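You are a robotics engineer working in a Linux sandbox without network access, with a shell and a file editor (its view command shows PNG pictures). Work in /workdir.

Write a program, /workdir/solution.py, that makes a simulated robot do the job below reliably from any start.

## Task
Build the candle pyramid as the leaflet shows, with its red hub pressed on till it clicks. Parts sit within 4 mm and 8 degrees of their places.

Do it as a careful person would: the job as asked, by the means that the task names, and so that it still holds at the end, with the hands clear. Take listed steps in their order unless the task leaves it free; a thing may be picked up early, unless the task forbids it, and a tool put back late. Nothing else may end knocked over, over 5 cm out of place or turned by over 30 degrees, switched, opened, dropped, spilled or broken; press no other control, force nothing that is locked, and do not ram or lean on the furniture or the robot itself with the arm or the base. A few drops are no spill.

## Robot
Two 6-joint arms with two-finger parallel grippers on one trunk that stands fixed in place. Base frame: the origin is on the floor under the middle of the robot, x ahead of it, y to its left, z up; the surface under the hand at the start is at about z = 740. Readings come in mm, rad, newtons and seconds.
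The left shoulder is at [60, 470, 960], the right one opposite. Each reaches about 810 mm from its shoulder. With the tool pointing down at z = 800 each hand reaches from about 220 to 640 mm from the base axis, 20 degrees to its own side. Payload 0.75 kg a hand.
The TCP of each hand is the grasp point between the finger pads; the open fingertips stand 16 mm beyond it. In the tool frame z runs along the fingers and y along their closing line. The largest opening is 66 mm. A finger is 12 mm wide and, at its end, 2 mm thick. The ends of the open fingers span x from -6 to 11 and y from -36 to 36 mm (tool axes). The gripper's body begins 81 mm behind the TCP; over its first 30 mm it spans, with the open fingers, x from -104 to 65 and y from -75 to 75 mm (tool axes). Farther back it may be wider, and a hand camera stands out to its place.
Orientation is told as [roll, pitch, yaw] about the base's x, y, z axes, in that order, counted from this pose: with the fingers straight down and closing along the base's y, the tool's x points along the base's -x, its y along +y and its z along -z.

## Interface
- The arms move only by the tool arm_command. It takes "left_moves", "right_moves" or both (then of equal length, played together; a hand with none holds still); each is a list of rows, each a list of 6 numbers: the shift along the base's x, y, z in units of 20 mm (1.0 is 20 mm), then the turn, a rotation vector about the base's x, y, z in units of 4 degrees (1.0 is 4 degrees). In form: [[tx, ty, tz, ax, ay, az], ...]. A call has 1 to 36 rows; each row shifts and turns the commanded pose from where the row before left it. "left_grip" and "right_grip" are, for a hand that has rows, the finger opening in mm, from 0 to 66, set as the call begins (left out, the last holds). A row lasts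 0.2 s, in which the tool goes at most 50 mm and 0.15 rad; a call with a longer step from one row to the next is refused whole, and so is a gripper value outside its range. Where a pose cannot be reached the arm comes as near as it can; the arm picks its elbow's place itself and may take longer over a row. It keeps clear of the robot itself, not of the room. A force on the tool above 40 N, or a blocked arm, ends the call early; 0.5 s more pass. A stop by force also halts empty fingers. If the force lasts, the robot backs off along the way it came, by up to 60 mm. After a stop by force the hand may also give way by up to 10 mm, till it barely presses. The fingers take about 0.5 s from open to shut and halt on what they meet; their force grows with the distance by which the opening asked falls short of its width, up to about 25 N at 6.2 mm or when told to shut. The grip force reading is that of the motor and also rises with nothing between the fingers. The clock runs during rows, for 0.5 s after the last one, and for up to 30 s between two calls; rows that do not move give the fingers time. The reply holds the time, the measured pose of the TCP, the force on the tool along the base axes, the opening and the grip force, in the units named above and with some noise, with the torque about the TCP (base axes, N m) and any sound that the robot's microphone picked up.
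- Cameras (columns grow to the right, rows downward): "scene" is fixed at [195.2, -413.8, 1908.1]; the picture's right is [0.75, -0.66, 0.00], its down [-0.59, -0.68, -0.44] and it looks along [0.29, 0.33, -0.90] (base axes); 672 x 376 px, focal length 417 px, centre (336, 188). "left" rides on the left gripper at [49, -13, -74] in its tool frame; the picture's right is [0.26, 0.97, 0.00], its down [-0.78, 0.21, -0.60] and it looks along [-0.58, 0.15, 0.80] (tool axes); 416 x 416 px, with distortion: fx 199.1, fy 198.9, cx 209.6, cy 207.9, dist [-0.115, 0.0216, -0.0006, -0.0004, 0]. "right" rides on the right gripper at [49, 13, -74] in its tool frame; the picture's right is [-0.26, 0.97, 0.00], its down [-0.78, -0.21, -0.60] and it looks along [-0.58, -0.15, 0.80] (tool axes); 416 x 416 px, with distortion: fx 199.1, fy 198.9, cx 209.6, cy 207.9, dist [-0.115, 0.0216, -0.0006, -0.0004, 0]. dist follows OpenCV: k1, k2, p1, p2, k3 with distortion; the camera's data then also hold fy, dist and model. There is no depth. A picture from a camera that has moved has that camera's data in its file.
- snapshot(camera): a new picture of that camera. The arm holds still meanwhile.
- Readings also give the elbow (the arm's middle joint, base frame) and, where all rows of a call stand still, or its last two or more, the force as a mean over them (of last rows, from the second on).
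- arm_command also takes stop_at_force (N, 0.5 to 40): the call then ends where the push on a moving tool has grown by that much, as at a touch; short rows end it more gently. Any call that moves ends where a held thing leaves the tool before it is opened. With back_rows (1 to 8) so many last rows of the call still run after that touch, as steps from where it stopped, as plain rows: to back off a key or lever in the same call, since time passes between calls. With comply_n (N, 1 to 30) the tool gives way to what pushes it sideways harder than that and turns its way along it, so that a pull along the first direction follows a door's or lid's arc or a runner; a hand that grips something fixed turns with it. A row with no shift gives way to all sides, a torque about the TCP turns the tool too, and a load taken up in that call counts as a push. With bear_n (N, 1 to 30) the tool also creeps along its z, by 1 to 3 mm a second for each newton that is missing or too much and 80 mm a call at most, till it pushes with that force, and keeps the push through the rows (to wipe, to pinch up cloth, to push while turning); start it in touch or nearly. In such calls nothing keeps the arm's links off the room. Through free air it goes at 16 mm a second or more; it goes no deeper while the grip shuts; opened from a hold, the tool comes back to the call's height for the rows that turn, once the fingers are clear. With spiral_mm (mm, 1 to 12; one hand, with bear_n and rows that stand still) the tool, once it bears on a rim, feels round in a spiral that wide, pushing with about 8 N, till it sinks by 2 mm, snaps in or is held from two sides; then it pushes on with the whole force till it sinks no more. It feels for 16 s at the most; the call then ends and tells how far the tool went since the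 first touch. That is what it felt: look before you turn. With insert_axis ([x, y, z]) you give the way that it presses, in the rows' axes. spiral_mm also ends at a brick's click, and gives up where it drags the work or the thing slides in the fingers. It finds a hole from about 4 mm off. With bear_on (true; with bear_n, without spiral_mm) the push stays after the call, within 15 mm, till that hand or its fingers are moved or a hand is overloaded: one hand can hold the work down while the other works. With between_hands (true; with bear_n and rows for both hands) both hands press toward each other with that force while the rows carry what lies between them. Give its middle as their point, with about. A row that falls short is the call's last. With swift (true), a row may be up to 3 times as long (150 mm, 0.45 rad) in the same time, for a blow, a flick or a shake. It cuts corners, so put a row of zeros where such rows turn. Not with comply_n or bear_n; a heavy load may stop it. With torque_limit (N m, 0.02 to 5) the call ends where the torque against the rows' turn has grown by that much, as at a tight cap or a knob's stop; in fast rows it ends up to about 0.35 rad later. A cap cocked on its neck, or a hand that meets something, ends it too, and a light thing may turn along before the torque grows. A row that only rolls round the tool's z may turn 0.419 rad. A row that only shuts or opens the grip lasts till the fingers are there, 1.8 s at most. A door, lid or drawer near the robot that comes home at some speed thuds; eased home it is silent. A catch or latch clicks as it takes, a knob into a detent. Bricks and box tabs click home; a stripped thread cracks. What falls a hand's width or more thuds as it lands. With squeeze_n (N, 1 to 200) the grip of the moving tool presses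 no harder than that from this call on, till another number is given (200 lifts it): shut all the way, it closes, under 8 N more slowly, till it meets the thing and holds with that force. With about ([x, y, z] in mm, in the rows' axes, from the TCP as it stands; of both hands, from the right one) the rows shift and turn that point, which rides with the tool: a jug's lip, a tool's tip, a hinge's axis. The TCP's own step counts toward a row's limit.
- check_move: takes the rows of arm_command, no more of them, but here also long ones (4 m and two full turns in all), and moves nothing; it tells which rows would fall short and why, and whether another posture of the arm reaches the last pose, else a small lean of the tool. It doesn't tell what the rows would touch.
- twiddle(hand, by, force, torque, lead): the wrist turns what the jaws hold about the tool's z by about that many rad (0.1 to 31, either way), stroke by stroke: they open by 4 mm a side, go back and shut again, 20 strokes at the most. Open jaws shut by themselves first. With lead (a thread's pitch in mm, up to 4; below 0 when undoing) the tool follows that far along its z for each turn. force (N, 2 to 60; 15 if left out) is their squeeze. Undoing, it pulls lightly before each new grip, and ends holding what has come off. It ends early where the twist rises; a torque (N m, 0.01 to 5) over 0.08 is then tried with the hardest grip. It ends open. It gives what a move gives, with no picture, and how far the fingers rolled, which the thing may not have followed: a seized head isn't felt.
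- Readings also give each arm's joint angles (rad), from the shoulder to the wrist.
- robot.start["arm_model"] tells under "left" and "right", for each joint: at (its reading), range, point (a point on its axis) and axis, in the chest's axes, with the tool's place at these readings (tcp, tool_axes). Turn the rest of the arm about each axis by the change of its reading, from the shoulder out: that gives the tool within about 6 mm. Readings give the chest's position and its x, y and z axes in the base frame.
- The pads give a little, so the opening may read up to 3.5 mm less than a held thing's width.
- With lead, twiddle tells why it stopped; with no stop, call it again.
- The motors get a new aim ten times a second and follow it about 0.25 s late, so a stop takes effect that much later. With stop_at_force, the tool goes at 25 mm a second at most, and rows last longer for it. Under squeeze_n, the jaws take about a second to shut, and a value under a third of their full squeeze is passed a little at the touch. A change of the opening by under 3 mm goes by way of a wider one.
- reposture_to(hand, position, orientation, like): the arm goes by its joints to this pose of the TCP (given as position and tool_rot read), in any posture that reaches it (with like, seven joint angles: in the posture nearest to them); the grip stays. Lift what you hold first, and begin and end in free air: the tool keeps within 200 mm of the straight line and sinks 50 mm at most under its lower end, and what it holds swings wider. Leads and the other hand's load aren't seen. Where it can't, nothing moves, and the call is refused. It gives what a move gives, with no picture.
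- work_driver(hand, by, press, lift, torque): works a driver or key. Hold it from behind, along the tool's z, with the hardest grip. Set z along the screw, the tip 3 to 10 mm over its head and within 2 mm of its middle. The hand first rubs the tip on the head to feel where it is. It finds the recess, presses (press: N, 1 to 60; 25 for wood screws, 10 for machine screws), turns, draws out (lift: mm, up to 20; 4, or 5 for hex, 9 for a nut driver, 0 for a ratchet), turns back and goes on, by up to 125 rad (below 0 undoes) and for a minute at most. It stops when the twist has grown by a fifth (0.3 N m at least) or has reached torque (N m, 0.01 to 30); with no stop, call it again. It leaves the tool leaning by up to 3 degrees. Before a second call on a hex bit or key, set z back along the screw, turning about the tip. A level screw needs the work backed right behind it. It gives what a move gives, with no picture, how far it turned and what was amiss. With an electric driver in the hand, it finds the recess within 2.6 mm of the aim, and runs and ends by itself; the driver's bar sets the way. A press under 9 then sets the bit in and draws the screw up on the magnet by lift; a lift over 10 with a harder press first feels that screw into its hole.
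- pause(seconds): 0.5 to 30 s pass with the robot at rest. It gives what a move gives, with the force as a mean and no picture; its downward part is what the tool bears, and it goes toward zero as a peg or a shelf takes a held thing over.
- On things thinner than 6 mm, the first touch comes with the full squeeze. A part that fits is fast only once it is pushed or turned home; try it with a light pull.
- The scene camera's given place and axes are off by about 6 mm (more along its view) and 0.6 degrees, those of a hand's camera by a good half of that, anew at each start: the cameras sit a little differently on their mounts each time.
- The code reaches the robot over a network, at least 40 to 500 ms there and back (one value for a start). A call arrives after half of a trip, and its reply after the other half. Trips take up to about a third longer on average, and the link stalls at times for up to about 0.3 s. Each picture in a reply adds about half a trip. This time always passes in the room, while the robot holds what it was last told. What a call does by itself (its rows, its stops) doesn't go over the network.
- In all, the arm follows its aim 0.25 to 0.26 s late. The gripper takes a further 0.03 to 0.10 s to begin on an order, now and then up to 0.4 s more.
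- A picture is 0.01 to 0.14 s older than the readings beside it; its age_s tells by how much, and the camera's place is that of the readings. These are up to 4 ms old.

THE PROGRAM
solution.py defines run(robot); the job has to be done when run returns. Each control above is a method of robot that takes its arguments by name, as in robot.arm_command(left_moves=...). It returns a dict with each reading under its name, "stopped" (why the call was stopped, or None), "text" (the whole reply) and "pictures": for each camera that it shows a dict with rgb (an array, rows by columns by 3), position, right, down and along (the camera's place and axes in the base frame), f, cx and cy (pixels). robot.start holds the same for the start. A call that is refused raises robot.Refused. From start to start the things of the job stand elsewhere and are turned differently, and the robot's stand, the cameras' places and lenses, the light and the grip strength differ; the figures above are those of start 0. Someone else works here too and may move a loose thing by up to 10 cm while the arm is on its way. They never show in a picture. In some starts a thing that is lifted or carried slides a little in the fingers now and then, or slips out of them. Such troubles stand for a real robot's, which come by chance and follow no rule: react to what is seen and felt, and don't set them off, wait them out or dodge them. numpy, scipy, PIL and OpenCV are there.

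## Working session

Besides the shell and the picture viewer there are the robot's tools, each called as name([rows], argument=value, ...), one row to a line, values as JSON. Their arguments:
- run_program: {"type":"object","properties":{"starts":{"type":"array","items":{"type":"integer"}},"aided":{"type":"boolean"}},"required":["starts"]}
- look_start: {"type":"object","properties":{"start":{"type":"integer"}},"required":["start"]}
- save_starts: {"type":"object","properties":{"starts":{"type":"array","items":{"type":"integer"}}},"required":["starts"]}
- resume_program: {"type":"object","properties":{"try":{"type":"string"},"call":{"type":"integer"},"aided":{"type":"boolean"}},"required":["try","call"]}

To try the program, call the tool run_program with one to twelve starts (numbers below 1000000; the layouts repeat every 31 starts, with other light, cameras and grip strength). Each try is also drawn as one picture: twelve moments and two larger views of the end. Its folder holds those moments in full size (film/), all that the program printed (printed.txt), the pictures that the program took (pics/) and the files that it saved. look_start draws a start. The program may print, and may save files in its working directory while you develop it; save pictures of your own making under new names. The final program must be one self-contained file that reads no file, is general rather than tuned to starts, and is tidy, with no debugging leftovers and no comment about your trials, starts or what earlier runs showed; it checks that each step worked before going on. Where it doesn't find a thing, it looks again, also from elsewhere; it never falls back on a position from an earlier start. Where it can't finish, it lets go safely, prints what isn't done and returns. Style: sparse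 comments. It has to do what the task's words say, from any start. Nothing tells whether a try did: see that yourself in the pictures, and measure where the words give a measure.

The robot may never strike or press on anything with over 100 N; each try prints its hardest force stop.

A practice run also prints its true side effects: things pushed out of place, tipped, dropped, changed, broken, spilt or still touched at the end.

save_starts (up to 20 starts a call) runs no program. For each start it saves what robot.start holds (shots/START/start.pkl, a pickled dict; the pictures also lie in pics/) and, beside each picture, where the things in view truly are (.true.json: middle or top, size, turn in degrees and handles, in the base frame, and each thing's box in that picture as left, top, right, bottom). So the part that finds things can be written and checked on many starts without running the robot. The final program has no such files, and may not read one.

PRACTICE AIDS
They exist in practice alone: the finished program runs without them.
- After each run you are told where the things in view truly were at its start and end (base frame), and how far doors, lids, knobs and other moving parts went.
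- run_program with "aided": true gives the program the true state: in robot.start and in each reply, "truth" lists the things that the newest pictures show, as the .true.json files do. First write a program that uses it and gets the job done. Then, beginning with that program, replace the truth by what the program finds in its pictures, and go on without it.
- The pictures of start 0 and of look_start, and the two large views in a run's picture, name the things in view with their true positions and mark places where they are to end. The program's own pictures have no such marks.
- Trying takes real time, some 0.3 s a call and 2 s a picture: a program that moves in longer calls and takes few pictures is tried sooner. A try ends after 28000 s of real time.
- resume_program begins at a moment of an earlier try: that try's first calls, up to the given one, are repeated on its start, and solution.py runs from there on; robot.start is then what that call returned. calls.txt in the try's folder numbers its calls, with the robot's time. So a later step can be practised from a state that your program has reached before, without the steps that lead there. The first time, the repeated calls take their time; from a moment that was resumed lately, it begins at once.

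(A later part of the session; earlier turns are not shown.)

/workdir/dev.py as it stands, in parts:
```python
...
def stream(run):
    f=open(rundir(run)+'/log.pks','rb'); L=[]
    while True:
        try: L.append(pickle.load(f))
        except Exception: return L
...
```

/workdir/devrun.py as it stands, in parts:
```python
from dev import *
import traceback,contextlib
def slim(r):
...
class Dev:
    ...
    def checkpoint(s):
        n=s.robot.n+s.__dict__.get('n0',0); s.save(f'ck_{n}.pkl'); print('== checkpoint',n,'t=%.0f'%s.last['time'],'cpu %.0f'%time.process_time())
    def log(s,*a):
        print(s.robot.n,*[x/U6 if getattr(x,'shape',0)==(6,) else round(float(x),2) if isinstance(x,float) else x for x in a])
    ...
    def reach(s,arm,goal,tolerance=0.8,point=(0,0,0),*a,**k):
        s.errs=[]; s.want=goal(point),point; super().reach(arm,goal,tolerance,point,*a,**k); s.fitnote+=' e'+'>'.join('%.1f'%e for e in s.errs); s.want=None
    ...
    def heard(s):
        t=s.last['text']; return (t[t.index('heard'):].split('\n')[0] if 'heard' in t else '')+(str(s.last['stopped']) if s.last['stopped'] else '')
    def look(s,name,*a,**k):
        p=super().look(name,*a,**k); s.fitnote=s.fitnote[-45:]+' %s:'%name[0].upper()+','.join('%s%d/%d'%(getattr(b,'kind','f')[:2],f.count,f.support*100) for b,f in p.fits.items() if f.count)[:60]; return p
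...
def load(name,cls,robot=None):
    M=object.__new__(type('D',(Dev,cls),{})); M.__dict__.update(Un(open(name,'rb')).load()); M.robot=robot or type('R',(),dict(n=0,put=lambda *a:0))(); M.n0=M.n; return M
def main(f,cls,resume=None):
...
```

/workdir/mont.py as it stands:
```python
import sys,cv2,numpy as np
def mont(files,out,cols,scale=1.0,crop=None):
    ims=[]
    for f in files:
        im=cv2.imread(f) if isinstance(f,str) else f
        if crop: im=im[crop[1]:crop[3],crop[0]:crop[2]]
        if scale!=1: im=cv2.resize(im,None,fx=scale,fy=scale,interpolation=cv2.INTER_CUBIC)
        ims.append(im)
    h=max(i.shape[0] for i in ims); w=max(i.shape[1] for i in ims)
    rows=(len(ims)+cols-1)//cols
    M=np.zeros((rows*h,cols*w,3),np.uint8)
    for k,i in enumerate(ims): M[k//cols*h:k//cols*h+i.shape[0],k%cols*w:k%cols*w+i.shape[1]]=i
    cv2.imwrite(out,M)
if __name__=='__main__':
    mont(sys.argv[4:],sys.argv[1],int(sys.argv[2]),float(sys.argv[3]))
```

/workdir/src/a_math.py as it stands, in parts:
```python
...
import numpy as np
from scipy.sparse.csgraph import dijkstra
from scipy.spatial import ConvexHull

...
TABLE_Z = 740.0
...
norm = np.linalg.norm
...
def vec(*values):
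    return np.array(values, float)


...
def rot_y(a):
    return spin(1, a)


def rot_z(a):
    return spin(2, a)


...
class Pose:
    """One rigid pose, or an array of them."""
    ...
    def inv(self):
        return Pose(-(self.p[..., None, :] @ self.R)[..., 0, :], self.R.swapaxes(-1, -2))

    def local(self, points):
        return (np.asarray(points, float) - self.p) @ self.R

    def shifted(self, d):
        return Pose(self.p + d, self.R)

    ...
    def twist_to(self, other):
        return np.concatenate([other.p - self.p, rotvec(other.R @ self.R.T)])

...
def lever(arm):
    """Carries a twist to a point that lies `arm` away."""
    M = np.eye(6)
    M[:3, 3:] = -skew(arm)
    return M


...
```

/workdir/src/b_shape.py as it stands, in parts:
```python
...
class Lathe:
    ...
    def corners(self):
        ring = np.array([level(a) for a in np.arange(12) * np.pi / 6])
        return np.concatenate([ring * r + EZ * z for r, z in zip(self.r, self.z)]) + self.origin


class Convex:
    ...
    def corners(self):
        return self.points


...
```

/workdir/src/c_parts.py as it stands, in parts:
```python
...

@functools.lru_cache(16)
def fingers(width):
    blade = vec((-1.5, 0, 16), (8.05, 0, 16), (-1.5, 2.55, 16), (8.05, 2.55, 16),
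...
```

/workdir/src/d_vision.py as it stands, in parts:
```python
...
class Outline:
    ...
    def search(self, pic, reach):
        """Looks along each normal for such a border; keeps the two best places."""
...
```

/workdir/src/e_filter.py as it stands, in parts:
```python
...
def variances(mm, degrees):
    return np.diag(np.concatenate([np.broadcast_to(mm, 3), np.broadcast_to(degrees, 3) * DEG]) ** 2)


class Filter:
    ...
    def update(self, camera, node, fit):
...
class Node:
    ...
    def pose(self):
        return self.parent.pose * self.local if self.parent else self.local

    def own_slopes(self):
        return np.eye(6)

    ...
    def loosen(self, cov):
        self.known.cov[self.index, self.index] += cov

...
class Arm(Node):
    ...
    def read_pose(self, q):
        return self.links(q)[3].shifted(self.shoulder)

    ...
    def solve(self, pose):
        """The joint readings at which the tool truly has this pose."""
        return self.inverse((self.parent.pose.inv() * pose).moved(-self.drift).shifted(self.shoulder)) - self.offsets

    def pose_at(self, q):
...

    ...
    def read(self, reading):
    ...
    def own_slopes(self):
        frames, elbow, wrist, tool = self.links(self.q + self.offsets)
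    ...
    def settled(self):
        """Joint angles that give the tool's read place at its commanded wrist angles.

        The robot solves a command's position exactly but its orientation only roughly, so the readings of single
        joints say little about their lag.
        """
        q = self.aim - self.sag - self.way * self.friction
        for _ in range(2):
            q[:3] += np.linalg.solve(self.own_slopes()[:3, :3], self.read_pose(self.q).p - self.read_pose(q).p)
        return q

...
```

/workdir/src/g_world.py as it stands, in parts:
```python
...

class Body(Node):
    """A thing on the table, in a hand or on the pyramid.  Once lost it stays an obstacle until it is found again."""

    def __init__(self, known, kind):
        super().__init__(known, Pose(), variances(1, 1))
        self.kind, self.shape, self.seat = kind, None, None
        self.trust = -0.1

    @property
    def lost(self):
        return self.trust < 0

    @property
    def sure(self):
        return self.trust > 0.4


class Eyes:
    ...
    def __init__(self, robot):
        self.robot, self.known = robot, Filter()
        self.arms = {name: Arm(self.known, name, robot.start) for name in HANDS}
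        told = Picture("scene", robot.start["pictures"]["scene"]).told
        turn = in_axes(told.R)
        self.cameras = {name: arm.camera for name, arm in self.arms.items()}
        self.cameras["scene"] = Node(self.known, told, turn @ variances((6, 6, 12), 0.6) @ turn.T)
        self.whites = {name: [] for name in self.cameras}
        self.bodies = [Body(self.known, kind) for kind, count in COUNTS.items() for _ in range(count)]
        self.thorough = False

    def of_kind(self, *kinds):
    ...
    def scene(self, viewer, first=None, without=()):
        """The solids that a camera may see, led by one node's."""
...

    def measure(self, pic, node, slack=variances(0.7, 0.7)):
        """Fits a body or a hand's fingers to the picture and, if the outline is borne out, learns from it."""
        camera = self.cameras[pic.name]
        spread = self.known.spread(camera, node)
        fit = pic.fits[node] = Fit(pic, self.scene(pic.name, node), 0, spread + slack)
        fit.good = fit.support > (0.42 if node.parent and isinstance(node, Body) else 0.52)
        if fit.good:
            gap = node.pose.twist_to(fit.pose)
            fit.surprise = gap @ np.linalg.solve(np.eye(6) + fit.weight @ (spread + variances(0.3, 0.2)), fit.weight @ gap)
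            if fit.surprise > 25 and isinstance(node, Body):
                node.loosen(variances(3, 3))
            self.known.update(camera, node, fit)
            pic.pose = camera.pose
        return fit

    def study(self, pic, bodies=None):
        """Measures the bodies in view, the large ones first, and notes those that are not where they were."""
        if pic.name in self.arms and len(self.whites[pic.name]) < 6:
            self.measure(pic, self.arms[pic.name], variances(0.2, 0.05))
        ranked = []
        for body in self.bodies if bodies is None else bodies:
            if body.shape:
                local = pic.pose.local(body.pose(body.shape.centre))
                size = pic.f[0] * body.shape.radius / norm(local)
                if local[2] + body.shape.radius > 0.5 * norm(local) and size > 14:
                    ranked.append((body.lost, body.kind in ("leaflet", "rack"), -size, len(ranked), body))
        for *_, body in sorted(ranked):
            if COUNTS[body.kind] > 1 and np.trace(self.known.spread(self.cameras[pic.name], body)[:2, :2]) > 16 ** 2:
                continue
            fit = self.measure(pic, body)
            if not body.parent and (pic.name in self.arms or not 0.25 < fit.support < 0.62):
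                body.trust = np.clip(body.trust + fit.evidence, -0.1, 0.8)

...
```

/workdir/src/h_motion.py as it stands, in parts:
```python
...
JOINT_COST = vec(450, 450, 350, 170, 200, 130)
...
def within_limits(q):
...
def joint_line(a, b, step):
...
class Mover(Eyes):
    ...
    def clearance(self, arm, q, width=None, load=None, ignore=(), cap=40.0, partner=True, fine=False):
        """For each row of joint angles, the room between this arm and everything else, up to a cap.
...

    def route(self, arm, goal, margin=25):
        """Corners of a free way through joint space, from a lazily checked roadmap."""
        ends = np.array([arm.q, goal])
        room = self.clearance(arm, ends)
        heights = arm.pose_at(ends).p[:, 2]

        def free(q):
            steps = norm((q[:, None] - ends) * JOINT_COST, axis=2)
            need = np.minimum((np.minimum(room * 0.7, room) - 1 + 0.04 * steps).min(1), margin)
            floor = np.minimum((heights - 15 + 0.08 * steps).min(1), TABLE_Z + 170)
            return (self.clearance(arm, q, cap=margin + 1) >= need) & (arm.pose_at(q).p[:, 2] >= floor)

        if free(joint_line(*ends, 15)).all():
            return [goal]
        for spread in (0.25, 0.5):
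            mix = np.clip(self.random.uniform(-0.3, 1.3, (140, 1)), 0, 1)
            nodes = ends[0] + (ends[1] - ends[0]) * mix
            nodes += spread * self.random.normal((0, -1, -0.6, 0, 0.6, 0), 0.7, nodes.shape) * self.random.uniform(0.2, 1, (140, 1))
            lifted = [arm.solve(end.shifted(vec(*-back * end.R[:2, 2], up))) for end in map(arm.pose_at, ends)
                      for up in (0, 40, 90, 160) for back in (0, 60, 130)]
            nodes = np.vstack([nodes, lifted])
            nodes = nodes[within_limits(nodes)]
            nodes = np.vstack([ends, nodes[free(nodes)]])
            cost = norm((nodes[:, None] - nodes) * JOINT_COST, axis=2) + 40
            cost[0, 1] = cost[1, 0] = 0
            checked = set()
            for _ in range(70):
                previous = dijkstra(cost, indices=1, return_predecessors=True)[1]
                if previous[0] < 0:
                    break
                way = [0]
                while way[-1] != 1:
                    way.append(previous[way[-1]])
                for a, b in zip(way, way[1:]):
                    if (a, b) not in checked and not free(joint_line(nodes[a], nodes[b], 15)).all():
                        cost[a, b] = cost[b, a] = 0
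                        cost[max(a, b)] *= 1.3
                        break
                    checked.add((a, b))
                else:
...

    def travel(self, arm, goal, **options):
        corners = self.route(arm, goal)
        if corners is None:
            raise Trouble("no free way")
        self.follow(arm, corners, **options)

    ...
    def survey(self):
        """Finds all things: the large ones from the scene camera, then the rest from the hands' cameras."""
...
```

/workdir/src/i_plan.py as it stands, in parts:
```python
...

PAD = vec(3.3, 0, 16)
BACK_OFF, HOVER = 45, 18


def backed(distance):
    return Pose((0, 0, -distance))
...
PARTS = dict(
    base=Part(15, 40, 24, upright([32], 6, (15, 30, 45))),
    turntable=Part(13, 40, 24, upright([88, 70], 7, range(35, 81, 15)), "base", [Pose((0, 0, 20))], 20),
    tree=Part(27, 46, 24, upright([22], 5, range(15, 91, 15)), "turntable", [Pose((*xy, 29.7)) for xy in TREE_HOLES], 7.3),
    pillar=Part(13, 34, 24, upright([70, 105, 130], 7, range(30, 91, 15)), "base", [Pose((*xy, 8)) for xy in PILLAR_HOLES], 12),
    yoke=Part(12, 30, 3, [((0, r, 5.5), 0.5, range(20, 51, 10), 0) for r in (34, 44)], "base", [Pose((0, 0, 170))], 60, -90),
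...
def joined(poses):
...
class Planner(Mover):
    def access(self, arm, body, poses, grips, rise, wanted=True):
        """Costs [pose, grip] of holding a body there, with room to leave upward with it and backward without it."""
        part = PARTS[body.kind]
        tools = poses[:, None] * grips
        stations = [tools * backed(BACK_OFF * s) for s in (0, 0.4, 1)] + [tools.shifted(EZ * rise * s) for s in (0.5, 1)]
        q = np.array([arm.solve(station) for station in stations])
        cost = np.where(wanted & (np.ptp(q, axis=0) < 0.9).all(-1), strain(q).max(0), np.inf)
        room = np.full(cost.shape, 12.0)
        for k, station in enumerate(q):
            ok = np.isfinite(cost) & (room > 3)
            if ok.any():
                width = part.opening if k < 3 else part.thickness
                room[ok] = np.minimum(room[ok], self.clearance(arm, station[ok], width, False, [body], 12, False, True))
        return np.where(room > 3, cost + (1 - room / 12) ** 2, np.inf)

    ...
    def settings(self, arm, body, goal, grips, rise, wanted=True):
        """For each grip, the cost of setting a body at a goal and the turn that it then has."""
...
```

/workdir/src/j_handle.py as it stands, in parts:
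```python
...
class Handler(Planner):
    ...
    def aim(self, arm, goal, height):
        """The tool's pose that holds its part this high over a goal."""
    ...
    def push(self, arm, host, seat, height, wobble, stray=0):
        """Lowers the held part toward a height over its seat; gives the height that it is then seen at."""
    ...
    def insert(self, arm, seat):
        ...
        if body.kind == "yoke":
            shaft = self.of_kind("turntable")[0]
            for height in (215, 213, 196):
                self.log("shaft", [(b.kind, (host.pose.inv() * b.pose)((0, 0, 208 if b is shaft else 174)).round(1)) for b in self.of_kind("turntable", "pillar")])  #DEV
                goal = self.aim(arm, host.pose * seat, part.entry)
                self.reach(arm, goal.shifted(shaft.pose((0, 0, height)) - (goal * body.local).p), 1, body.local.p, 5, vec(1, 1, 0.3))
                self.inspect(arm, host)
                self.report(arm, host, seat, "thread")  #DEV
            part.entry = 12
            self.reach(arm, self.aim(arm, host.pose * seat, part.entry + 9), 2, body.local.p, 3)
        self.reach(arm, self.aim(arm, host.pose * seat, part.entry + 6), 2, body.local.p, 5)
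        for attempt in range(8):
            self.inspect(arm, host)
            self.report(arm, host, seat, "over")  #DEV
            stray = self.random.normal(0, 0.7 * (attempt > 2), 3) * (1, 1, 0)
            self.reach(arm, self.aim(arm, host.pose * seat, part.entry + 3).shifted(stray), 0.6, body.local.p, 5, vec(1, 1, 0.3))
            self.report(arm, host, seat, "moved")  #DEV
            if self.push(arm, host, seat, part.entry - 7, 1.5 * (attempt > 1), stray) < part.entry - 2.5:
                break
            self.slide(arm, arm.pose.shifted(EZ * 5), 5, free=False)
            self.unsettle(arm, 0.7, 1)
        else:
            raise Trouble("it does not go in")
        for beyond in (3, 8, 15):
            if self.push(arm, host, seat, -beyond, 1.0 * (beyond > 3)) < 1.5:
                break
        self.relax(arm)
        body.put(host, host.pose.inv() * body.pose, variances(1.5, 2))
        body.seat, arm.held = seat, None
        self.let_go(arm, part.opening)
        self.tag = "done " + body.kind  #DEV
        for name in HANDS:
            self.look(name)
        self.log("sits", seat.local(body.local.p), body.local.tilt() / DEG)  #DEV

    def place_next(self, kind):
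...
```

View /workdir/start0/pics/000_scene.png

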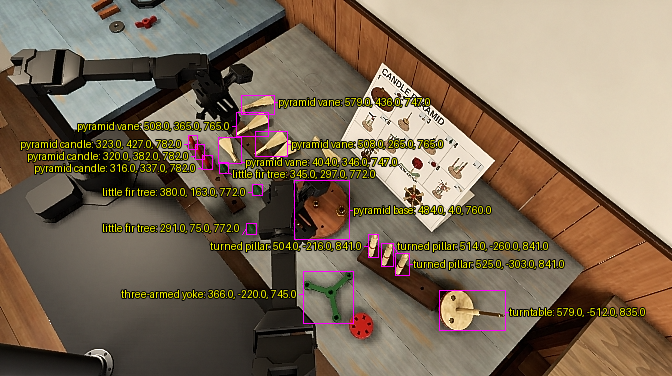

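```bash
cd /workdir; ls -lt v | head -40; ls pics | head; sed -n 70,300p lay.txt | grep -E "^---|base" | paste - - | cut -c1-20,120-200
```

```text
total 10668
-rw-r--r-- 1 agent agent     377 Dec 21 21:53 o1
-rw-r--r-- 1 agent agent     377 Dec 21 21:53 o2
-rw-r--r-- 1 agent agent 1614349 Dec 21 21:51 a.png
-rw-r--r-- 1 agent agent 1857388 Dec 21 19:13 s5.png
-rw-r--r-- 1 agent agent 1931314 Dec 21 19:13 s7.png
-rw-r--r-- 1 agent agent 3310430 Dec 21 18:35 b.png
-rw-r--r-- 1 agent agent 2187472 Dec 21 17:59 c.png
--- 9 cam [  60. -132, 959.9]	   base (316,-6,760 y-178 t0)
--- 10 cam [ 304. -9.1, 960.1]	   base (498,12,760 y-85 t0)
--- 11 cam [ 190. -2.2, 960.0]	   base (489,-61,760 y-90 t0)
--- 12 cam [ 149.  7.0, 960.0]	   base (528,-118,760 y-95 t0)
--- 13 cam [ 180.  70.1, 960.0]	   base (502,-86,760 y-88 t0)
--- 14 cam [ 114. -3.0, 960.0]	   base (417,-94,760 y-91 t0)
--- 15 cam [  82. -10.1, 960.1]	   base (469,-99,760 y-92 t0)
--- 16 cam [ -20. -10, 960.1]	   base (412,-68,760 y-83 t0)
--- 17 cam [ -52.  -2, 960.1]	   base (571,-88,760 y1 t0)
--- 18 cam [ -28. -2.0, 960.1]	   base (394,-1,760 y-90 t0)
--- 19 cam [-344. -80.0, 959.8]	   base (342,-96,760 y-89 t0)
--- 20 cam [ 143.  -1, 959.9]	   base (585,-22,760 y93 t0)
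--- 21 cam [ 152. -2.0, 959.8]	   base (316,-43,760 y172 t0)
--- 22 cam [ 141.   1, 960.0]	   base (480,-29,760 y-88 t0)
--- 23 cam [ 265.   1, 960.1]	   base (376,3,760 y-91 t0)
--- 24 cam [  75.  10.0, 960.0]	   base (423,8,760 y91 t0)
--- 25 cam [  74. -10.1, 960.1]	   base (390,-141,760 y-82 t0)
--- 26 cam [-420. -72, 960.0]	   base (428,14,760 y-87 t0)
--- 27 cam [ 179.  -0.0, 960.0]	   base (425,-86,760 y-88 t0)
--- 28 cam [  81.  -.0, 960.0]	   base (484,-52,760 y-91 t0)
--- 29 cam [ 162.   .1, 960.2]	   base (479,-108,760 y-95 t0)
--- 30 cam [ -74.   0.1, 960.1]	   base (340,42,760 y1 t0)
```

```bash
cd /workdir; python - <<'EOF'
import re
def sub(f,a,b,n=1):
    s=open(f).read(); assert s.count(a)>=1,(f,a); open(f,'w').write(s.replace(a,b) if n==0 else s.replace(a,b,n))
sub('src/e_filter.py','''        """Joint angles that give the tool's read place at its commanded wrist angles.''','''        """Joint angles that give the read place of the tool, or of the part it holds, at the commanded wrist angles.''')
sub('src/e_filter.py','''        for _ in range(2):
            q[:3] += np.linalg.solve(self.own_slopes()[:3, :3], self.read_pose(self.q).p - self.read_pose(q).p)
''','''        tip = self.held.local.p if self.held else np.zeros(3)
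        slopes = lever(self.local.R @ tip)[:3] @ self.own_slopes()[:, :3]
        for _ in range(2):
            q[:3] += np.linalg.solve(slopes, self.read_pose(self.q)(tip) - self.read_pose(q)(tip))
''')
sub('src/h_motion.py','''            nodes = np.vstack([nodes, lifted])
''','''            raised = [ends[0] + (ends[1] - ends[0]) * s - vec(0, up, bend, 0, 0, 0)
                      for s in (0, 0.5, 1) for up in (0.15, 0.3, 0.5, 0.8) for bend in (0, 0.3)]
            nodes = np.vstack([nodes, lifted, raised])
''')
sub('src/i_plan.py','''        room = np.full(cost.shape, 12.0)
''','''        cost += norm((q[0] - arm.q) * JOINT_COST, axis=-1) / 1500
        room = np.full(cost.shape, 12.0)
''')
EOF
python - <<'EOF'
from dev import *
import collections
keys=collections.Counter(); 
for r in sorted(glob.glob('runs/02[0-3]*'))+sorted(glob.glob('runs/01[1-4]*')):
    if not os.path.exists(r+'/log.pks'): continue
    for e in stream(os.path.basename(r)):
        if e[0]!='pic':
            keys.update(e[2].keys())
            if 'heard' in e[2].get('text','') or e[2].get('stopped'): print(r,repr(e[2]['text'][:200]),'...',repr(e[2]['text'][-150:]),{k:v for k,v in e[2].items() if 'ound' in k or 'hear' in k or k=='stopped'})
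print(keys)
EOF
cat runs/023_start5/out.txt | tail -60 | cut -c1-200
```

```text
Counter({'stopped': 1634, 'text': 1634, 'truth': 1634, 'pictures': 1634, 'time': 1065, 'left_position': 1065, 'left_tool_rot': 1065, 'left_wrist_force': 1065, 'left_wrist_torque': 1065, 'left_width': 1065, 'left_gripper_force': 1065, 'left_joint angles': 1065, 'left_elbow': 1065, 'right_position': 1065, 'right_tool_rot': 1065, 'right_wrist_force': 1065, 'right_wrist_torque': 1065, 'right_width': 1065, 'right_gripper_force': 1065, 'right_joint angles': 1065, 'right_elbow': 1065, 'chest position': 1065, 'chest axes': 1065, "right joints allow a turn about the tool's z of": 654, 'taken': 571, 'left_mean force': 514, 'right_mean force': 514, "left joints allow a turn about the tool's z of": 389, 'arm_model': 22})
66 closed 13.0 [ 0.75 -1.11  1.65 -0.19  0.16 -0.61]
68 lifted 13.0 [-0.93 -0.02 -0.54  0.32 -0.29  0.39]
== checkpoint 68 t=196 cpu 39
72 far [-3.6 -5.  36.9] tilt [-0.   0.1] sig 0.3 Fz -3.7 >0.7 R:tu378/83 R:tu353/77 R:tu353/74,ba60/85 L:tu247/68,ba248/61 
76 over [-1.3  0.  24.9] tilt [ 0.7 -0.1] sig 0.3 Fz 1.2  e2.8>1.1 R:tu347/78,ba81/82 L:tu264/68,ba201/66 
80 moved [-0.5  0.3 23. ] tilt [ 0.4 -0.1] sig 0.6 Fz -4.3  e1.2>2.5>2.4>0.6 
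81 pushed [-1.6  1.1 16.6] tilt [ 0.4 -0.1] sig 0.6 Fz 4.5  
83 seen [-1.3  1.3 16.5] tilt [0.3 0.3] sig 0.3 Fz 4.5  R:tu350/77,ba95/75 L:tu272/64,ba195/63 
84 pushed [-0.1  1.9 -0.3] tilt [ 0.3 -0.2] sig 0.5 Fz 4.5  
86 seen [-0.1  0.2 -0.3] tilt [0.2 1.3] sig 0.3 Fz 4.5  R:tu351/76,ba167/80 L:tu249/61,ba188/62 
91 sits [-0.75 -0.04 -0.1 ] 0.48
== checkpoint 91 t=224 cpu 43
93 pillar [(np.float64(0.01), 'right', np.int64(2)), (np.float64(0.01), 'right', np.int64(2)), (np.float64(0.01), 'right', np.int64(2))]
104 at grip [ 0.06 -0.84  0.65  0.28  0.37 -0.77]
108 closed 14.8 [-0.93 -0.22  0.43  0.53  0.28 -0.92]
110 lifted 14.8 [ 4.74  0.38 -0.38  0.05  1.01  0.08]
== checkpoint 110 t=260 cpu 46
114 far [-3.7 -5.9 22.9] tilt [-0.3  0.3] sig 0.6 Fz 1.5 297/69 e1.0>0.3 R:pi254/43 R:pi185/47,ba83/77 L:pi100/41,ba202/72 
123 over [-3.8  3.1 19.5] tilt [ 1.5 -0.8] sig 0.3 Fz 10.2 .8>3.5>4.2>4.8>4.9>4.5>3.4 R:pi186/47,ba74/75 L:pi91/48,ba192/78 
130 moved [-2.8  2.  18.5] tilt [1.4 0. ] sig 0.7 Fz 17.0  e5.8>5.5>5.5>6.8>6.5>5.2>4.9 
131 pushed [-2.4  2.2  6.9] tilt [1.4 0.1] sig 0.7 Fz 18.5  
133 seen [-5.2  2.8 10.5] tilt [ 1.3 -0.6] sig 0.4 Fz 18.5  R:pi184/61,ba83/72 L:pi87/82,ba186/80 
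136 over [-5.8  2.2 11.9] tilt [ 2.3 -0.6] sig 0.3 Fz 3.6  R:pi190/70,ba82/73 L:pi81/82,ba188/80 
143 moved [-0.9  0.  11.4] tilt [ 0.1 -0.1] sig 0.7 Fz 9.6  e4.6>4.9>5.1>4.6>3.1>1.6>3.7 
144 pushed [-6.3  1.8 11.4] tilt [ 1.3 -0.1] sig 0.8 Fz 14.7  
146 seen [-4.7 -0.8 11.7] tilt [-0.1  2.2] sig 0.3 Fz 14.7  R:pi188/59,ba80/78 L:pi94/84,ba185/77 
149 over [-4.7 -1.4 11.8] tilt [0.2 2.2] sig 0.3 Fz -3.9  R:pi188/67,ba79/81 L:pi93/81,ba182/78 
153 moved [-0.4  0.6 15.1] tilt [-0.  -0.3] sig 0.6 Fz -1.7  e3.3>2.6>1.8>0.8 
154 pushed [-5.4  2.6 11.8] tilt [ 1.2 -0.1] sig 0.7 Fz 13.9  
156 seen [-4.6  1.1 11.6] tilt [0.6 0.5] sig 0.3 Fz 13.9  R:pi188/70,ba84/76 L:pi93/75,ba186/80 
159 over [-4.4  1.  12.8] tilt [ 0.3 -0.1] sig 0.3 Fz -5.1  R:pi188/71,ba76/76 L:pi90/84,ba190/80 
165 moved [ 0.2 -0.1 13.6] tilt [ 0.1 -0.1] sig 0.7 Fz -4.1  e5.4>3.3>5.4>1.4>2.9>1.7 
166 pushed [ 0.1 -0.6  1.3] tilt [-0.2  0.1] sig 0.7 Fz 1.8  
168 seen [-0.8 -1.   1.5] tilt [-0.4 -0.6] sig 0.4 Fz 1.8  R:pi178/69,ba70/88 L:pi80/88,ba187/81 
169 pushed [-2.2 -0.7  0.3] tilt [ 0.3 -0.1] sig 0.5 Fz 9.3  
171 seen [-2.4 -1.4  0.8] tilt [-0.6 -0.2] sig 0.4 Fz 9.3  R:pi171/67,ba71/85 L:pi80/91,ba182/84 
176 sits [-2.68 -1.15  3.74] 2.11
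== checkpoint 176 t=335 cpu 54
178 pillar [(np.float64(0.01), 'right', np.int64(2)), (np.float64(0.01), 'right', np.int64(2))]
185 at grip [ 0.18 -0.12  0.77  0.33  0.46 -0.62]
187 closed 14.7 [-1.98 -1.25  0.26  0.28  0.42 -1.  ]
189 lifted 14.7 [ 0.    1.38 -1.72 -0.74  1.16  0.81]
== checkpoint 189 t=363 cpu 56
Traceback (most recent call last):
  File "/workdir/devrun.py", line 73, in run
    f(M)
    ~^^^
  File "solution.py", line 5, in job
    for kind in ['turntable']+['pillar']*3+['yoke']+['candle']+['hub']+['vane']*2: M.place_next(kind)
                                                                                   ~~~~~~~~~~~~^^^^^^
  File "/workdir/src/j_handle.py", line 147, in place_next
    self.insert(arm, seat)
    ~~~~~~~~~~~^^^^^^^^^^^
  File "/workdir/src/j_handle.py", line 83, in insert
    self.travel(arm, arm.solve(host.pose * seat * Pose((0, 0, part.entry + HOVER)) * turn[0] * body.local.inv()))
    ~~~~~~~~~~~^^^^^^^^^^^^^^^^^^^^^^^^^^^^^^^^^^^^^^^^^^^^^^^^^^^^^^^^^^^^^^^^^^^^^^^^^^^^^^^^^^^^^^^^^^^^^^^^^^
  File "/workdir/src/h_motion.py", line 174, in travel
    raise Trouble("no free way")
dev.Trouble: no free way
cpu 60.850918779 calls 189
```

```bash
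cd /workdir; cat > ed.py <<'EOF'
def sub(f,a,b):
    f='/workdir/'+f; s=open(f).read(); assert s.count(a)==1,(f,s.count(a),a); open(f,'w').write(s.replace(a,b))
EOF
python - <<'EOF'
from ed import sub
sub('src/g_world.py','''    def measure(self, pic, node, slack=variances(0.7, 0.7)):
        """Fits a body or a hand's fingers to the picture and, if the outline is borne out, learns from it."""
        camera = self.cameras[pic.name]
        spread = self.known.spread(camera, node)
        fit = pic.fits[node] = Fit(pic, self.scene(pic.name, node), 0, spread + slack)
        fit.good = fit.support > (0.42 if node.parent and isinstance(node, Body) else 0.52)
        if fit.good:
''','''    def fit(self, pic, node, slack):
        return Fit(pic, self.scene(pic.name, node), 0, self.known.spread(self.cameras[pic.name], node) + slack)

    def retrace(self, pic, body, fit):
        """Tries whether a body that fits poorly has slid in the fingers, turned with the rotor or been nudged."""
        mover, tries, slack = body, [body.local], variances(4, 4)
        if isinstance(body.parent, Arm):
            tries += [body.local * Pose((0, 0, way * d)) for d in (4, 9, 15) for way in (-1, 1)]
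            tries += [Pose(PAD, rot_y(way * a * DEG)) * Pose(-PAD) * body.local for a in (8, 18, 30) for way in (-1, 1)]
            slack = variances(2, 3)
        elif body.seat and body.kind in ROTOR:
            mover, slack = self.rotor, variances(1, 2)
            tries = [mover.local * Pose(R=rot_z(way * a * DEG)) for a in (7, 15, 24) for way in (-1, 1)]
        start = best = mover.local
        bar, count = max(fit.support + 0.09, 0.6), fit.count
        for mover.local in tries:
            other = self.fit(pic, body, slack)
            if other.support > bar and other.count > max(0.6 * count, 30):
                fit, best, bar = other, mover.local, other.support
        mover.local = best
        if bar == fit.support:
            mover.loosen(slack + variances(0, (0, 0, 5)) * (mover is self.rotor))
            self.log("retraced", body.kind, start.twist_to(best), body.pose.twist_to(fit.pose), bar)  #DEV
        return fit

    def measure(self, pic, node, slack=variances(0.7, 0.7), moving=False):
        """Fits a body or a hand's fingers to the picture and, if the outline is borne out, learns from it."""
        camera = self.cameras[pic.name]
        fit = self.fit(pic, node, slack)
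        if moving and fit.count > 25 and fit.support < 0.75:
            fit = self.retrace(pic, node, fit)
        pic.fits[node], fit.good = fit, fit.support > 0.52
        if fit.good:
            spread = self.known.spread(camera, node)
''')
sub('src/g_world.py','''            fit = self.measure(pic, body)
''','''            fit = self.measure(pic, body, moving=bodies is not None and body.kind != "base")
''')
sub('src/g_world.py','''        self.thorough = False
''','''        self.base, self.rotor = self.of_kind("base", "turntable")
        self.thorough = False
''')
sub('src/g_world.py','''class Body(Node):''','''ROTOR = ("turntable", "tree", "hub", "vane")


class Body(Node):''')
sub('src/i_plan.py','''PAD = vec(3.3, 0, 16)
''','')
sub('src/c_parts.py','''@functools.lru_cache(16)
def fingers(width):''','''PAD = vec(3.3, 0, 16)


@functools.lru_cache(16)
def fingers(width):''')
sub('src/j_handle.py','''            part.entry = 12
            self.reach(arm, self.aim(arm, host.pose * seat, part.entry + 9), 2, body.local.p, 3)
''','''            part = __import__("copy").copy(part); part.entry = 12
            self.reach(arm, self.aim(arm, host.pose * seat, part.entry + 9), 2, body.local.p, 3)
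''')
sub('src/j_handle.py','''        for beyond in (3, 8, 15):
            if self.push(arm, host, seat, -beyond, 1.0 * (beyond > 3)) < 1.5:
                break
''','''        for beyond in (3, 8, 15):
            if self.push(arm, host, seat, -beyond, 1.0 * (beyond > 3)) < 1.5 and (body.kind != "hub" or beyond > 8):
                break
''')
sub('devrun.py','''        t=s.last['text']; return (t[t.index('heard'):].split('\\n')[0] if 'heard' in t else '')+(str(s.last['stopped']) if s.last['stopped'] else '')''',
'''        r=s.last; ks=[k for k in r if not k.startswith(('left','right','chest')) and k not in ('stopped','text','truth','pictures','time','taken','arm_model')]
        return ' '.join('%s=%r'%(k,r[k]) for k in ks)+' '.join(l for l in r['text'].split('\\n') if re.search('click|thud|sound|heard|crack',l))+(str(r['stopped']) if r['stopped'] else '')''')
sub('devrun.py','import traceback,contextlib','import traceback,contextlib,re')
EOF
cat > solution.py <<'EOF'
import sys; sys.path.insert(0,'/workdir')
from devrun import *
def job(M):
    M.survey(); M.checkpoint()
    for kind in ['turntable']+['pillar']*3+['yoke']+['candle']+['hub']+['vane']*2: M.place_next(kind)
run=main(job,Handler)
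EOF
python - <<'EOF'
from devrun import *
L=stream('023_start5'); print([e for e in L if e[0]=='arm_command'][-1][2]['text'])
M=load('runs/023_start5/ck_189.pkl',Handler); M.base,M.rotor=M.of_kind('base','turntable')
arm=M.arms['right']; body=arm.held; part=PARTS['pillar']; host=M.base
for seat in part.seats:
    cost,turn=M.settings(arm,body,host.pose*seat,joined([body.local.inv()]),30)
    if np.isfinite(cost[0]):
        t=time.time(); r=M.route(arm,arm.solve(host.pose*seat*Pose((0,0,30))*turn[0]*body.local.inv())); print(cost,r and len(r),time.time()-t)
EOF
```

```text
time: 363.4
left_position: [330.0, 559.6, 1083.4]
left_tool_rot: [0.035, -0.225, 0.235]
left_wrist_force: [1.7, 0.8, 1.4]
left_wrist_torque: [-0.02, -0.07, 0.06]
left_width: 66.2
left_gripper_force: 0.0
left_joint angles: [-0.305, -0.393, 0.0, 1.904, -0.019, 1.405, -0.066]
left_elbow: [3.3, 452.1, 1260.1]
right_position: [482.9, -377.3, 871.1]
right_tool_rot: [0.002, -0.759, 1.005]
right_wrist_force: [-0.2, -0.8, -5.0]
right_wrist_torque: [0.02, -0.03, 0.02]
right_width: 14.7
right_gripper_force: 19.7
right_joint angles: [-0.068, 0.284, 0.0, 2.087, 1.15, 0.724, -1.963]
right_elbow: [197.7, -481.8, 1230.1]
right joints allow a turn about the tool's z of: [4.887, -1.047]
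chest position: [-0.1, 0.1, 959.8]
chest axes: [[1.0, 0.0, 0.0], [0.0, 1.0, 0.0], [0.0, 0.0, 1.0]]
[0.59] None 5.034942865371704
[0.15] 2 1.0349295139312744
```

```bash
cd /workdir; cat > t28.py <<'EOF'
from devrun import *
M=load('runs/023_start5/ck_189.pkl',Handler); M.base,M.rotor=M.of_kind('base','turntable')
arm=M.arms['right']; body=arm.held; part=PARTS['pillar']; host=M.base
for seat in part.seats:
    cost,turn=M.settings(arm,body,host.pose*seat,joined([body.local.inv()]),30)
    if np.isfinite(cost[0]):
        g=arm.solve(host.pose*seat*Pose((0,0,30))*turn[0]*body.local.inv())
        print(arm.q,g,M.clearance(arm,np.array([arm.q,g])))
        for up in (20,40,80,160,240):
            q=arm.solve(arm.pose_at(g).shifted(EZ*up)); print(up,q,M.clearance(arm,q[None]),within_limits(q))
        t=time.time(); r=M.route(arm,g); print(cost,r and len(r),time.time()-t)
EOF
python t28.py
```

```text
[-0.07  0.28  2.09  1.15  0.72 -1.96] [ 1.13  0.45  1.9  -1.34  0.59  1.9 ] [23.96  7.98]
20 [ 1.13  0.41  1.89 -1.27  0.61  1.81] [14.24] True
40 [ 1.13  0.37  1.88 -1.19  0.63  1.72] [29.61] True
80 [ 1.13  0.29  1.84 -1.06  0.69  1.56] [40.] True
160 [ 1.13  0.18  1.71 -0.86  0.84  1.28] [40.] True
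240 [ 1.13  0.13  1.5  -0.73  1.03  1.06] [40.] True
[0.59] None 6.903462886810303
[-0.07  0.28  2.09  1.15  0.72 -1.96] [ 0.4   0.34  2.11  1.17  0.81 -2.14] [23.96  9.91]
20 [ 0.4   0.29  2.1   1.12  0.83 -2.06] [16.49] True
40 [ 0.4   0.24  2.09  1.07  0.86 -1.99] [29.53] True
80 [ 0.4   0.16  2.05  0.98  0.92 -1.84] [40.] True
160 [ 0.41  0.03  1.91  0.83  1.07 -1.58] [40.] True
240 [ 0.41 -0.03  1.71  0.75  1.24 -1.37] [40.] True
[0.15] 2 1.1918854713439941
```

```bash
cd /workdir; cat >> t28.py <<'EOF'
seat=part.seats[0]; cost,turn=M.settings(arm,body,host.pose*seat,joined([body.local.inv()]),30); g=arm.solve(host.pose*seat*Pose((0,0,30))*turn[0]*body.local.inv())
ends=np.array([arm.q,g]); room=M.clearance(arm,ends); heights=arm.pose_at(ends).p[:,2]
def show(a,b):
    q=joint_line(a,b,15); steps=norm((q[:,None]-ends)*JOINT_COST,axis=2); need=np.minimum((np.minimum(room*0.7,room)-1+0.04*steps).min(1),25)
    print((M.clearance(arm,q,cap=26)-need).round().astype(int), (arm.pose_at(q).p[:,2]-np.minimum((heights-15+0.08*steps).min(1),TABLE_Z+170)).round().min())
up=vec(0,.5,0,0,0,0)
show(ends[0],ends[0]-up); show(ends[0]-up,ends[1]-up); show(ends[1]-up,ends[1]); show(arm.solve(arm.pose_at(g).shifted(EZ*40)),g);show(arm.solve(arm.pose_at(g).shifted(EZ*90)),g)
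EOF
sed -i 's/t=time.time(); r=M.route.*/pass/' t28.py; python t28.py | tail -7
```

```text
160 [ 0.41  0.03  1.91  0.83  1.07 -1.58] [40.] True
240 [ 0.41 -0.03  1.71  0.75  1.24 -1.37] [40.] True
[8 7 7 7 7 7 6 6 5 5 4 3 3 2 2 1] 27.0
[ 2  2  2  2  2  2  3  3  4  4  5  6  6  7  7  8  8  9 10 10 11 11 12 12 13 14 14 15 15 16 16 17 17 18 19 19 20 20 21 21 22 22 23 23 24 24 25 26 26 26 27 27 28 28 29 29 30 30 30 31 31] 217.0
[32 32 33 33 34 27 18 14 13 16 19 12  8  4  4  1] 15.0
[6 2 1] 15.0
[22 13  8  5  1] 15.0
```

```bash
cd /workdir; python - <<'EOF'
s=open('src/h_motion.py').read()
a=s.index('    def route(self'); b=s.index('    def travel(self')
s=s[:a]+'''    def route(self, arm, goal, margin=25):
        """Corners of a free way through joint space: out of the clutter at both ends, and over it between them."""
        ends = np.array([arm.q, goal])
        room, tools = self.clearance(arm, ends), arm.pose_at(ends)

        def free(*corners):
            q = np.vstack([joint_line(a, b, 15) for a, b in zip(corners, corners[1:])])
            steps = norm((q[:, None] - ends) * JOINT_COST, axis=2)
            need = np.minimum((np.minimum(room * 0.7, room) - 1 + 0.04 * steps).min(1), margin)
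            floor = np.minimum((tools.p[:, 2] - 15 + 0.08 * steps).min(1), TABLE_Z + 170)
            return (arm.pose_at(q).p[:, 2] >= floor).all() and (self.clearance(arm, q, cap=margin + 1) >= need).all()

        if free(*ends):
            return [goal]
        exits = []
        for end, tool in zip(ends, tools):
            outs = [arm.solve(tool.shifted(vec(*-back * tool.R[:2, 2], up)))
                    for up, back in ((70, 0), (50, 60), (10, 70), (30, 0), (140, 0), (60, 140))]
            exits.append([out for out in outs if within_limits(out) and np.abs(out - end).max() < 1 and free(end, out)] + [end])
        for attempt in range(40):
            varied = attempt > 4
            outs = np.array([choices[self.random.integers(len(choices)) * varied] for choices in exits])
            lifts = vec(0, -0.18, 0, 0, 0, 0) * (attempt % 5) + varied * self.random.normal(0, 0.2, (2, 6))
            way = [ends[0], outs[0], *np.clip(outs + lifts, JOINT_LOW, JOINT_HIGH), outs[1], goal]
            if free(*way[1:-1]):
                for k in (3, 2, 2, 1):
                    if k < len(way) - 1 and free(way[k - 1], way[k + 1]):
                        del way[k]
                return way[1:]
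        return None

'''+s[b:]
open('src/h_motion.py','w').write(s)
from ed import sub
sub('src/a_math.py','from scipy.sparse.csgraph import dijkstra\n','')
EOF
cat > t28.py <<'EOF'
from devrun import *
for f in sorted(glob.glob('runs/023_start*/ck_*.pkl')):
  M=load(f,Handler); M.base,M.rotor=M.of_kind('base','turntable')
  for arm in M.arms.values():
    body=arm.held
    if not body: continue
    part=PARTS[body.kind]; host=M.of_kind(part.host)[0]
    for seat in part.seats:
      cost,turn=M.settings(arm,body,host.pose*seat,joined([body.local.inv()]),30)
      if np.isfinite(cost[0]):
        g=arm.solve(host.pose*seat*Pose((0,0,18+part.entry))*turn[0]*body.local.inv())
        t=time.time(); r=M.route(arm,g); print(f,body.kind,cost,r and len(r),'%.1f'%(time.time()-t))
EOF
python t28.py
```

```text
runs/023_start0/ck_110.pkl pillar [0.52] 4 0.2
runs/023_start0/ck_110.pkl pillar [0.15] 3 0.1
runs/023_start0/ck_110.pkl pillar [0.11] 1 0.0
runs/023_start0/ck_69.pkl turntable [0.31] 4 0.3
runs/023_start1/ck_147.pkl pillar [0.5] 4 0.3
runs/023_start1/ck_147.pkl pillar [0.13] 3 0.2
runs/023_start1/ck_35.pkl turntable [0.35] 3 0.4
runs/023_start1/ck_77.pkl pillar [0.23] 4 0.2
runs/023_start1/ck_77.pkl pillar [0.52] 4 0.3
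runs/023_start1/ck_77.pkl pillar [0.16] 3 0.2
runs/023_start5/ck_110.pkl pillar [0.26] 4 0.2
runs/023_start5/ck_110.pkl pillar [0.61] 4 0.3
runs/023_start5/ck_110.pkl pillar [0.18] 3 0.2
runs/023_start5/ck_189.pkl pillar [0.59] 4 0.3
runs/023_start5/ck_189.pkl pillar [0.15] 3 0.2
runs/023_start5/ck_68.pkl turntable [0.29] 3 0.2
```

run_program(starts=[0,2,24], aided=true)

```text
start 0: the program ran to its end; ended at 871 s after 494 calls; force stops 0; side effects: py vane3 is still touched; picture: runs/024_start0/film.png
truly, at the start (base frame, mm): pyramid base middle [484.0, 4.0, 760.0], turned -85.0 degrees; turntable middle [579.0, -512.0, 835.0], turned 41.0 degrees; little fir tree middle [380.0, 163.0, 772.0], turned -178.0 degrees; pyramid candle middle [323.0, 427.0, 782.0], turned -94.0 degrees; little fir tree middle [345.0, 297.0, 772.0], turned -118.0 degrees; pyramid candle middle [320.0, 382.0, 782.0], turned -94.0 degrees; little fir tree middle [291.0, 75.0, 772.0], turned 111.0 degrees; pyramid candle middle [316.0, 337.0, 782.0], turned -94.0 degrees; turned pillar middle [504.0, -216.0, 841.0], turned -76.0 degrees; turned pillar middle [514.0, -260.0, 841.0], turned -76.0 degrees; turned pillar middle [525.0, -303.0, 841.0], turned -76.0 degrees; three-armed yoke middle [366.0, -220.0, 745.0], turned -88.0 degrees; pyramid vane middle [579.0, 436.0, 747.0], turned -12.0 degrees; pyramid vane middle [508.0, 365.0, 765.0], turned 0.0 degrees; pyramid vane middle [404.0, 346.0, 747.0], turned 79.0 degrees; pyramid vane middle [508.0, 265.0, 765.0], turned 0.0 degrees
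truly, at the end (base frame, mm): pyramid base middle [484.0, 5.0, 760.0], turned -85.0 degrees; turntable middle [485.0, 4.0, 864.0], turned 145.0 degrees; little fir tree middle [380.0, 163.0, 772.0], turned -178.0 degrees; pyramid candle middle [405.0, -2.0, 801.0], turned 1.0 degrees; little fir tree middle [345.0, 297.0, 772.0], turned -118.0 degrees; pyramid candle middle [318.0, 382.0, 782.0], turned -94.0 degrees; little fir tree middle [291.0, 75.0, 772.0], turned 111.0 degrees; pyramid candle middle [315.0, 337.0, 782.0], turned -94.0 degrees; turned pillar middle [455.0, -59.0, 835.0], turned -52.0 degrees; turned pillar middle [444.0, 62.0, 835.0], turned -138.0 degrees; turned pillar middle [554.0, 11.0, 835.0], turned -62.0 degrees; three-armed yoke middle [475.0, 18.0, 915.0], turned 35.0 degrees; pyramid vane middle [520.0, -61.0, 981.0], turned -62.0 degrees; pyramid vane middle [507.0, 366.0, 765.0], turned -1.0 degrees; pyramid vane middle [404.0, 346.0, 747.0], turned 79.0 degrees; pyramid vane middle [450.0, 64.0, 997.0], turned 121.0 degrees
dir/src/h_motion.py", line 100, in line
    raise Trouble("out of reach")
dev.Trouble: out of reach

start 2: the program ran to its end; ended at 1088 s after 479 calls; force stops 0; side effects: py vane3 is still touched; picture: runs/024_start2/film.png
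truly, at the start (base frame, mm): pyramid base middle [409.0, -51.0, 760.0], turned 177.0 degrees; turntable middle [607.0, -449.0, 835.0], turned 32.0 degrees; little fir tree middle [332.0, 262.0, 772.0], turned 38.0 degrees; pyramid candle middle [239.0, 307.0, 782.0], turned -85.0 degrees; little fir tree middle [240.0, 22.0, 772.0], turned 70.0 degrees; pyramid candle middle [244.0, 262.0, 782.0], turned -85.0 degrees; little fir tree middle [238.0, 432.0, 772.0], turned -64.0 degrees; pyramid candle middle [248.0, 217.0, 782.0], turned -85.0 degrees; turned pillar middle [488.0, -278.0, 841.0], turned -88.0 degrees; turned pillar middle [489.0, -323.0, 841.0], turned -88.0 degrees; turned pillar middle [490.0, -368.0, 841.0], turned -88.0 degrees; three-armed yoke middle [335.0, -269.0, 745.0], turned -175.0 degrees; pyramid vane middle [523.0, 428.0, 747.0], turned 93.0 degrees; pyramid vane middle [346.0, 437.0, 747.0], turned 94.0 degrees; pyramid vane middle [483.0, 259.0, 765.0], turned -3.0 degrees; pyramid vane middle [481.0, 209.0, 765.0], turned -3.0 degrees
truly, at the end (base frame, mm): pyramid base middle [409.0, -51.0, 760.0], turned 177.0 degrees; turntable middle [409.0, -50.0, 864.0], turned 150.0 degrees; pyramid candle middle [239.0, 306.0, 782.0], turned -85.0 degrees; little fir tree middle [240.0, 22.0, 772.0], turned 70.0 degrees; pyramid candle middle [243.0, 261.0, 782.0], turned -85.0 degrees; turned pillar middle [405.0, -121.0, 835.0], turned -72.0 degrees; turned pillar middle [350.0, -12.0, 835.0], turned -110.0 degrees; three-armed yoke middle [408.0, -68.0, 915.0], turned 177.0 degrees; pyramid vane middle [523.0, 428.0, 747.0], turned 93.0 degrees; pyramid vane middle [387.0, 21.0, 981.0], turned 107.0 degrees; pyramid vane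 middle [482.0, 258.0, 765.0], turned -3.0 degrees; pyramid vane middle [480.0, 209.0, 805.0], turned -2.0 degrees; pyramid vane middle [613.0, 94.0, 747.0], turned -111.0 degrees; pyramid vane middle [475.0, 109.0, 764.0], turned -3.0 degrees; vane hub middle [409.0, -50.0, 969.0], turned -13.0 degrees; vane block middle [440.0, 235.0, 752.0], turned -93.0 degrees
e 82, in insert
    raise Trouble("the seat is out of reach")
dev.Trouble: the seat is out of reach

start 24: the program ran to its end; ended at 1012 s after 561 calls; force stops 0; side effects: none; picture: runs/024_start24/film.png
truly, at the start (base frame, mm): pyramid base middle [423.0, 8.0, 760.0], turned 91.0 degrees; turntable middle [243.0, -417.0, 844.0], turned 12.0 degrees; little fir tree middle [598.0, 283.0, 772.0], turned 76.0 degrees; pyramid candle middle [208.0, 380.0, 782.0], turned -90.0 degrees; little fir tree middle [311.0, 369.0, 772.0], turned -58.0 degrees; pyramid candle middle [208.0, 335.0, 782.0], turned -90.0 degrees; little fir tree middle [275.0, 147.0, 772.0], turned -133.0 degrees; pyramid candle middle [209.0, 290.0, 782.0], turned -90.0 degrees; turned pillar middle [481.0, -200.0, 841.0], turned -79.0 degrees; turned pillar middle [490.0, -244.0, 841.0], turned -79.0 degrees; turned pillar middle [498.0, -288.0, 841.0], turned -79.0 degrees; three-armed yoke middle [260.0, -247.0, 745.0], turned 20.0 degrees; pyramid vane middle [498.0, 525.0, 747.0], turned 16.0 degrees; pyramid vane middle [419.0, 381.0, 765.0], turned 0.0 degrees; pyramid vane middle [419.0, 331.0, 765.0], turned 0.0 degrees; pyramid vane middle [290.0, 244.0, 747.0], turned -109.0 degrees
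truly, at the end (base frame, mm): pyramid base middle [423.0, 6.0, 760.0], turned 92.0 degrees; turntable middle [426.0, 5.0, 864.0], turned -21.0 degrees; pyramid candle middle [209.0, 379.0, 782.0], turned -90.0 degrees; little fir tree middle [311.0, 369.0, 772.0], turned -58.0 degrees; pyramid candle middle [209.0, 334.0, 782.0], turned -90.0 degrees; little fir tree middle [275.0, 147.0, 772.0], turned -133.0 degrees; pyramid candle middle [386.0, -64.0, 801.0], turned 83.0 degrees; turned pillar middle [462.0, -53.0, 835.0], turned -82.0 degrees; turned pillar middle [354.0, 3.0, 835.0], turned -69.0 degrees; turned pillar middle [457.0, 68.0, 835.0], turned -160.0 degrees; three-armed yoke middle [436.0, -10.0, 915.0], turned -148.0 degrees; pyramid vane middle [478.0, -51.0, 979.0], turned -48.0 degrees; pyramid vane middle [419.0, 381.0, 765.0], turned 0.0 degrees; pyramid vane middle [452.0, 73.0, 982.0], turned 72.0 degrees; pyramid vane middle [290.0, 244.0, 747.0], turned -109.0 degrees; pyramid vane middle [534.0, 201.0, 747.0], turned -23.0 degrees
```

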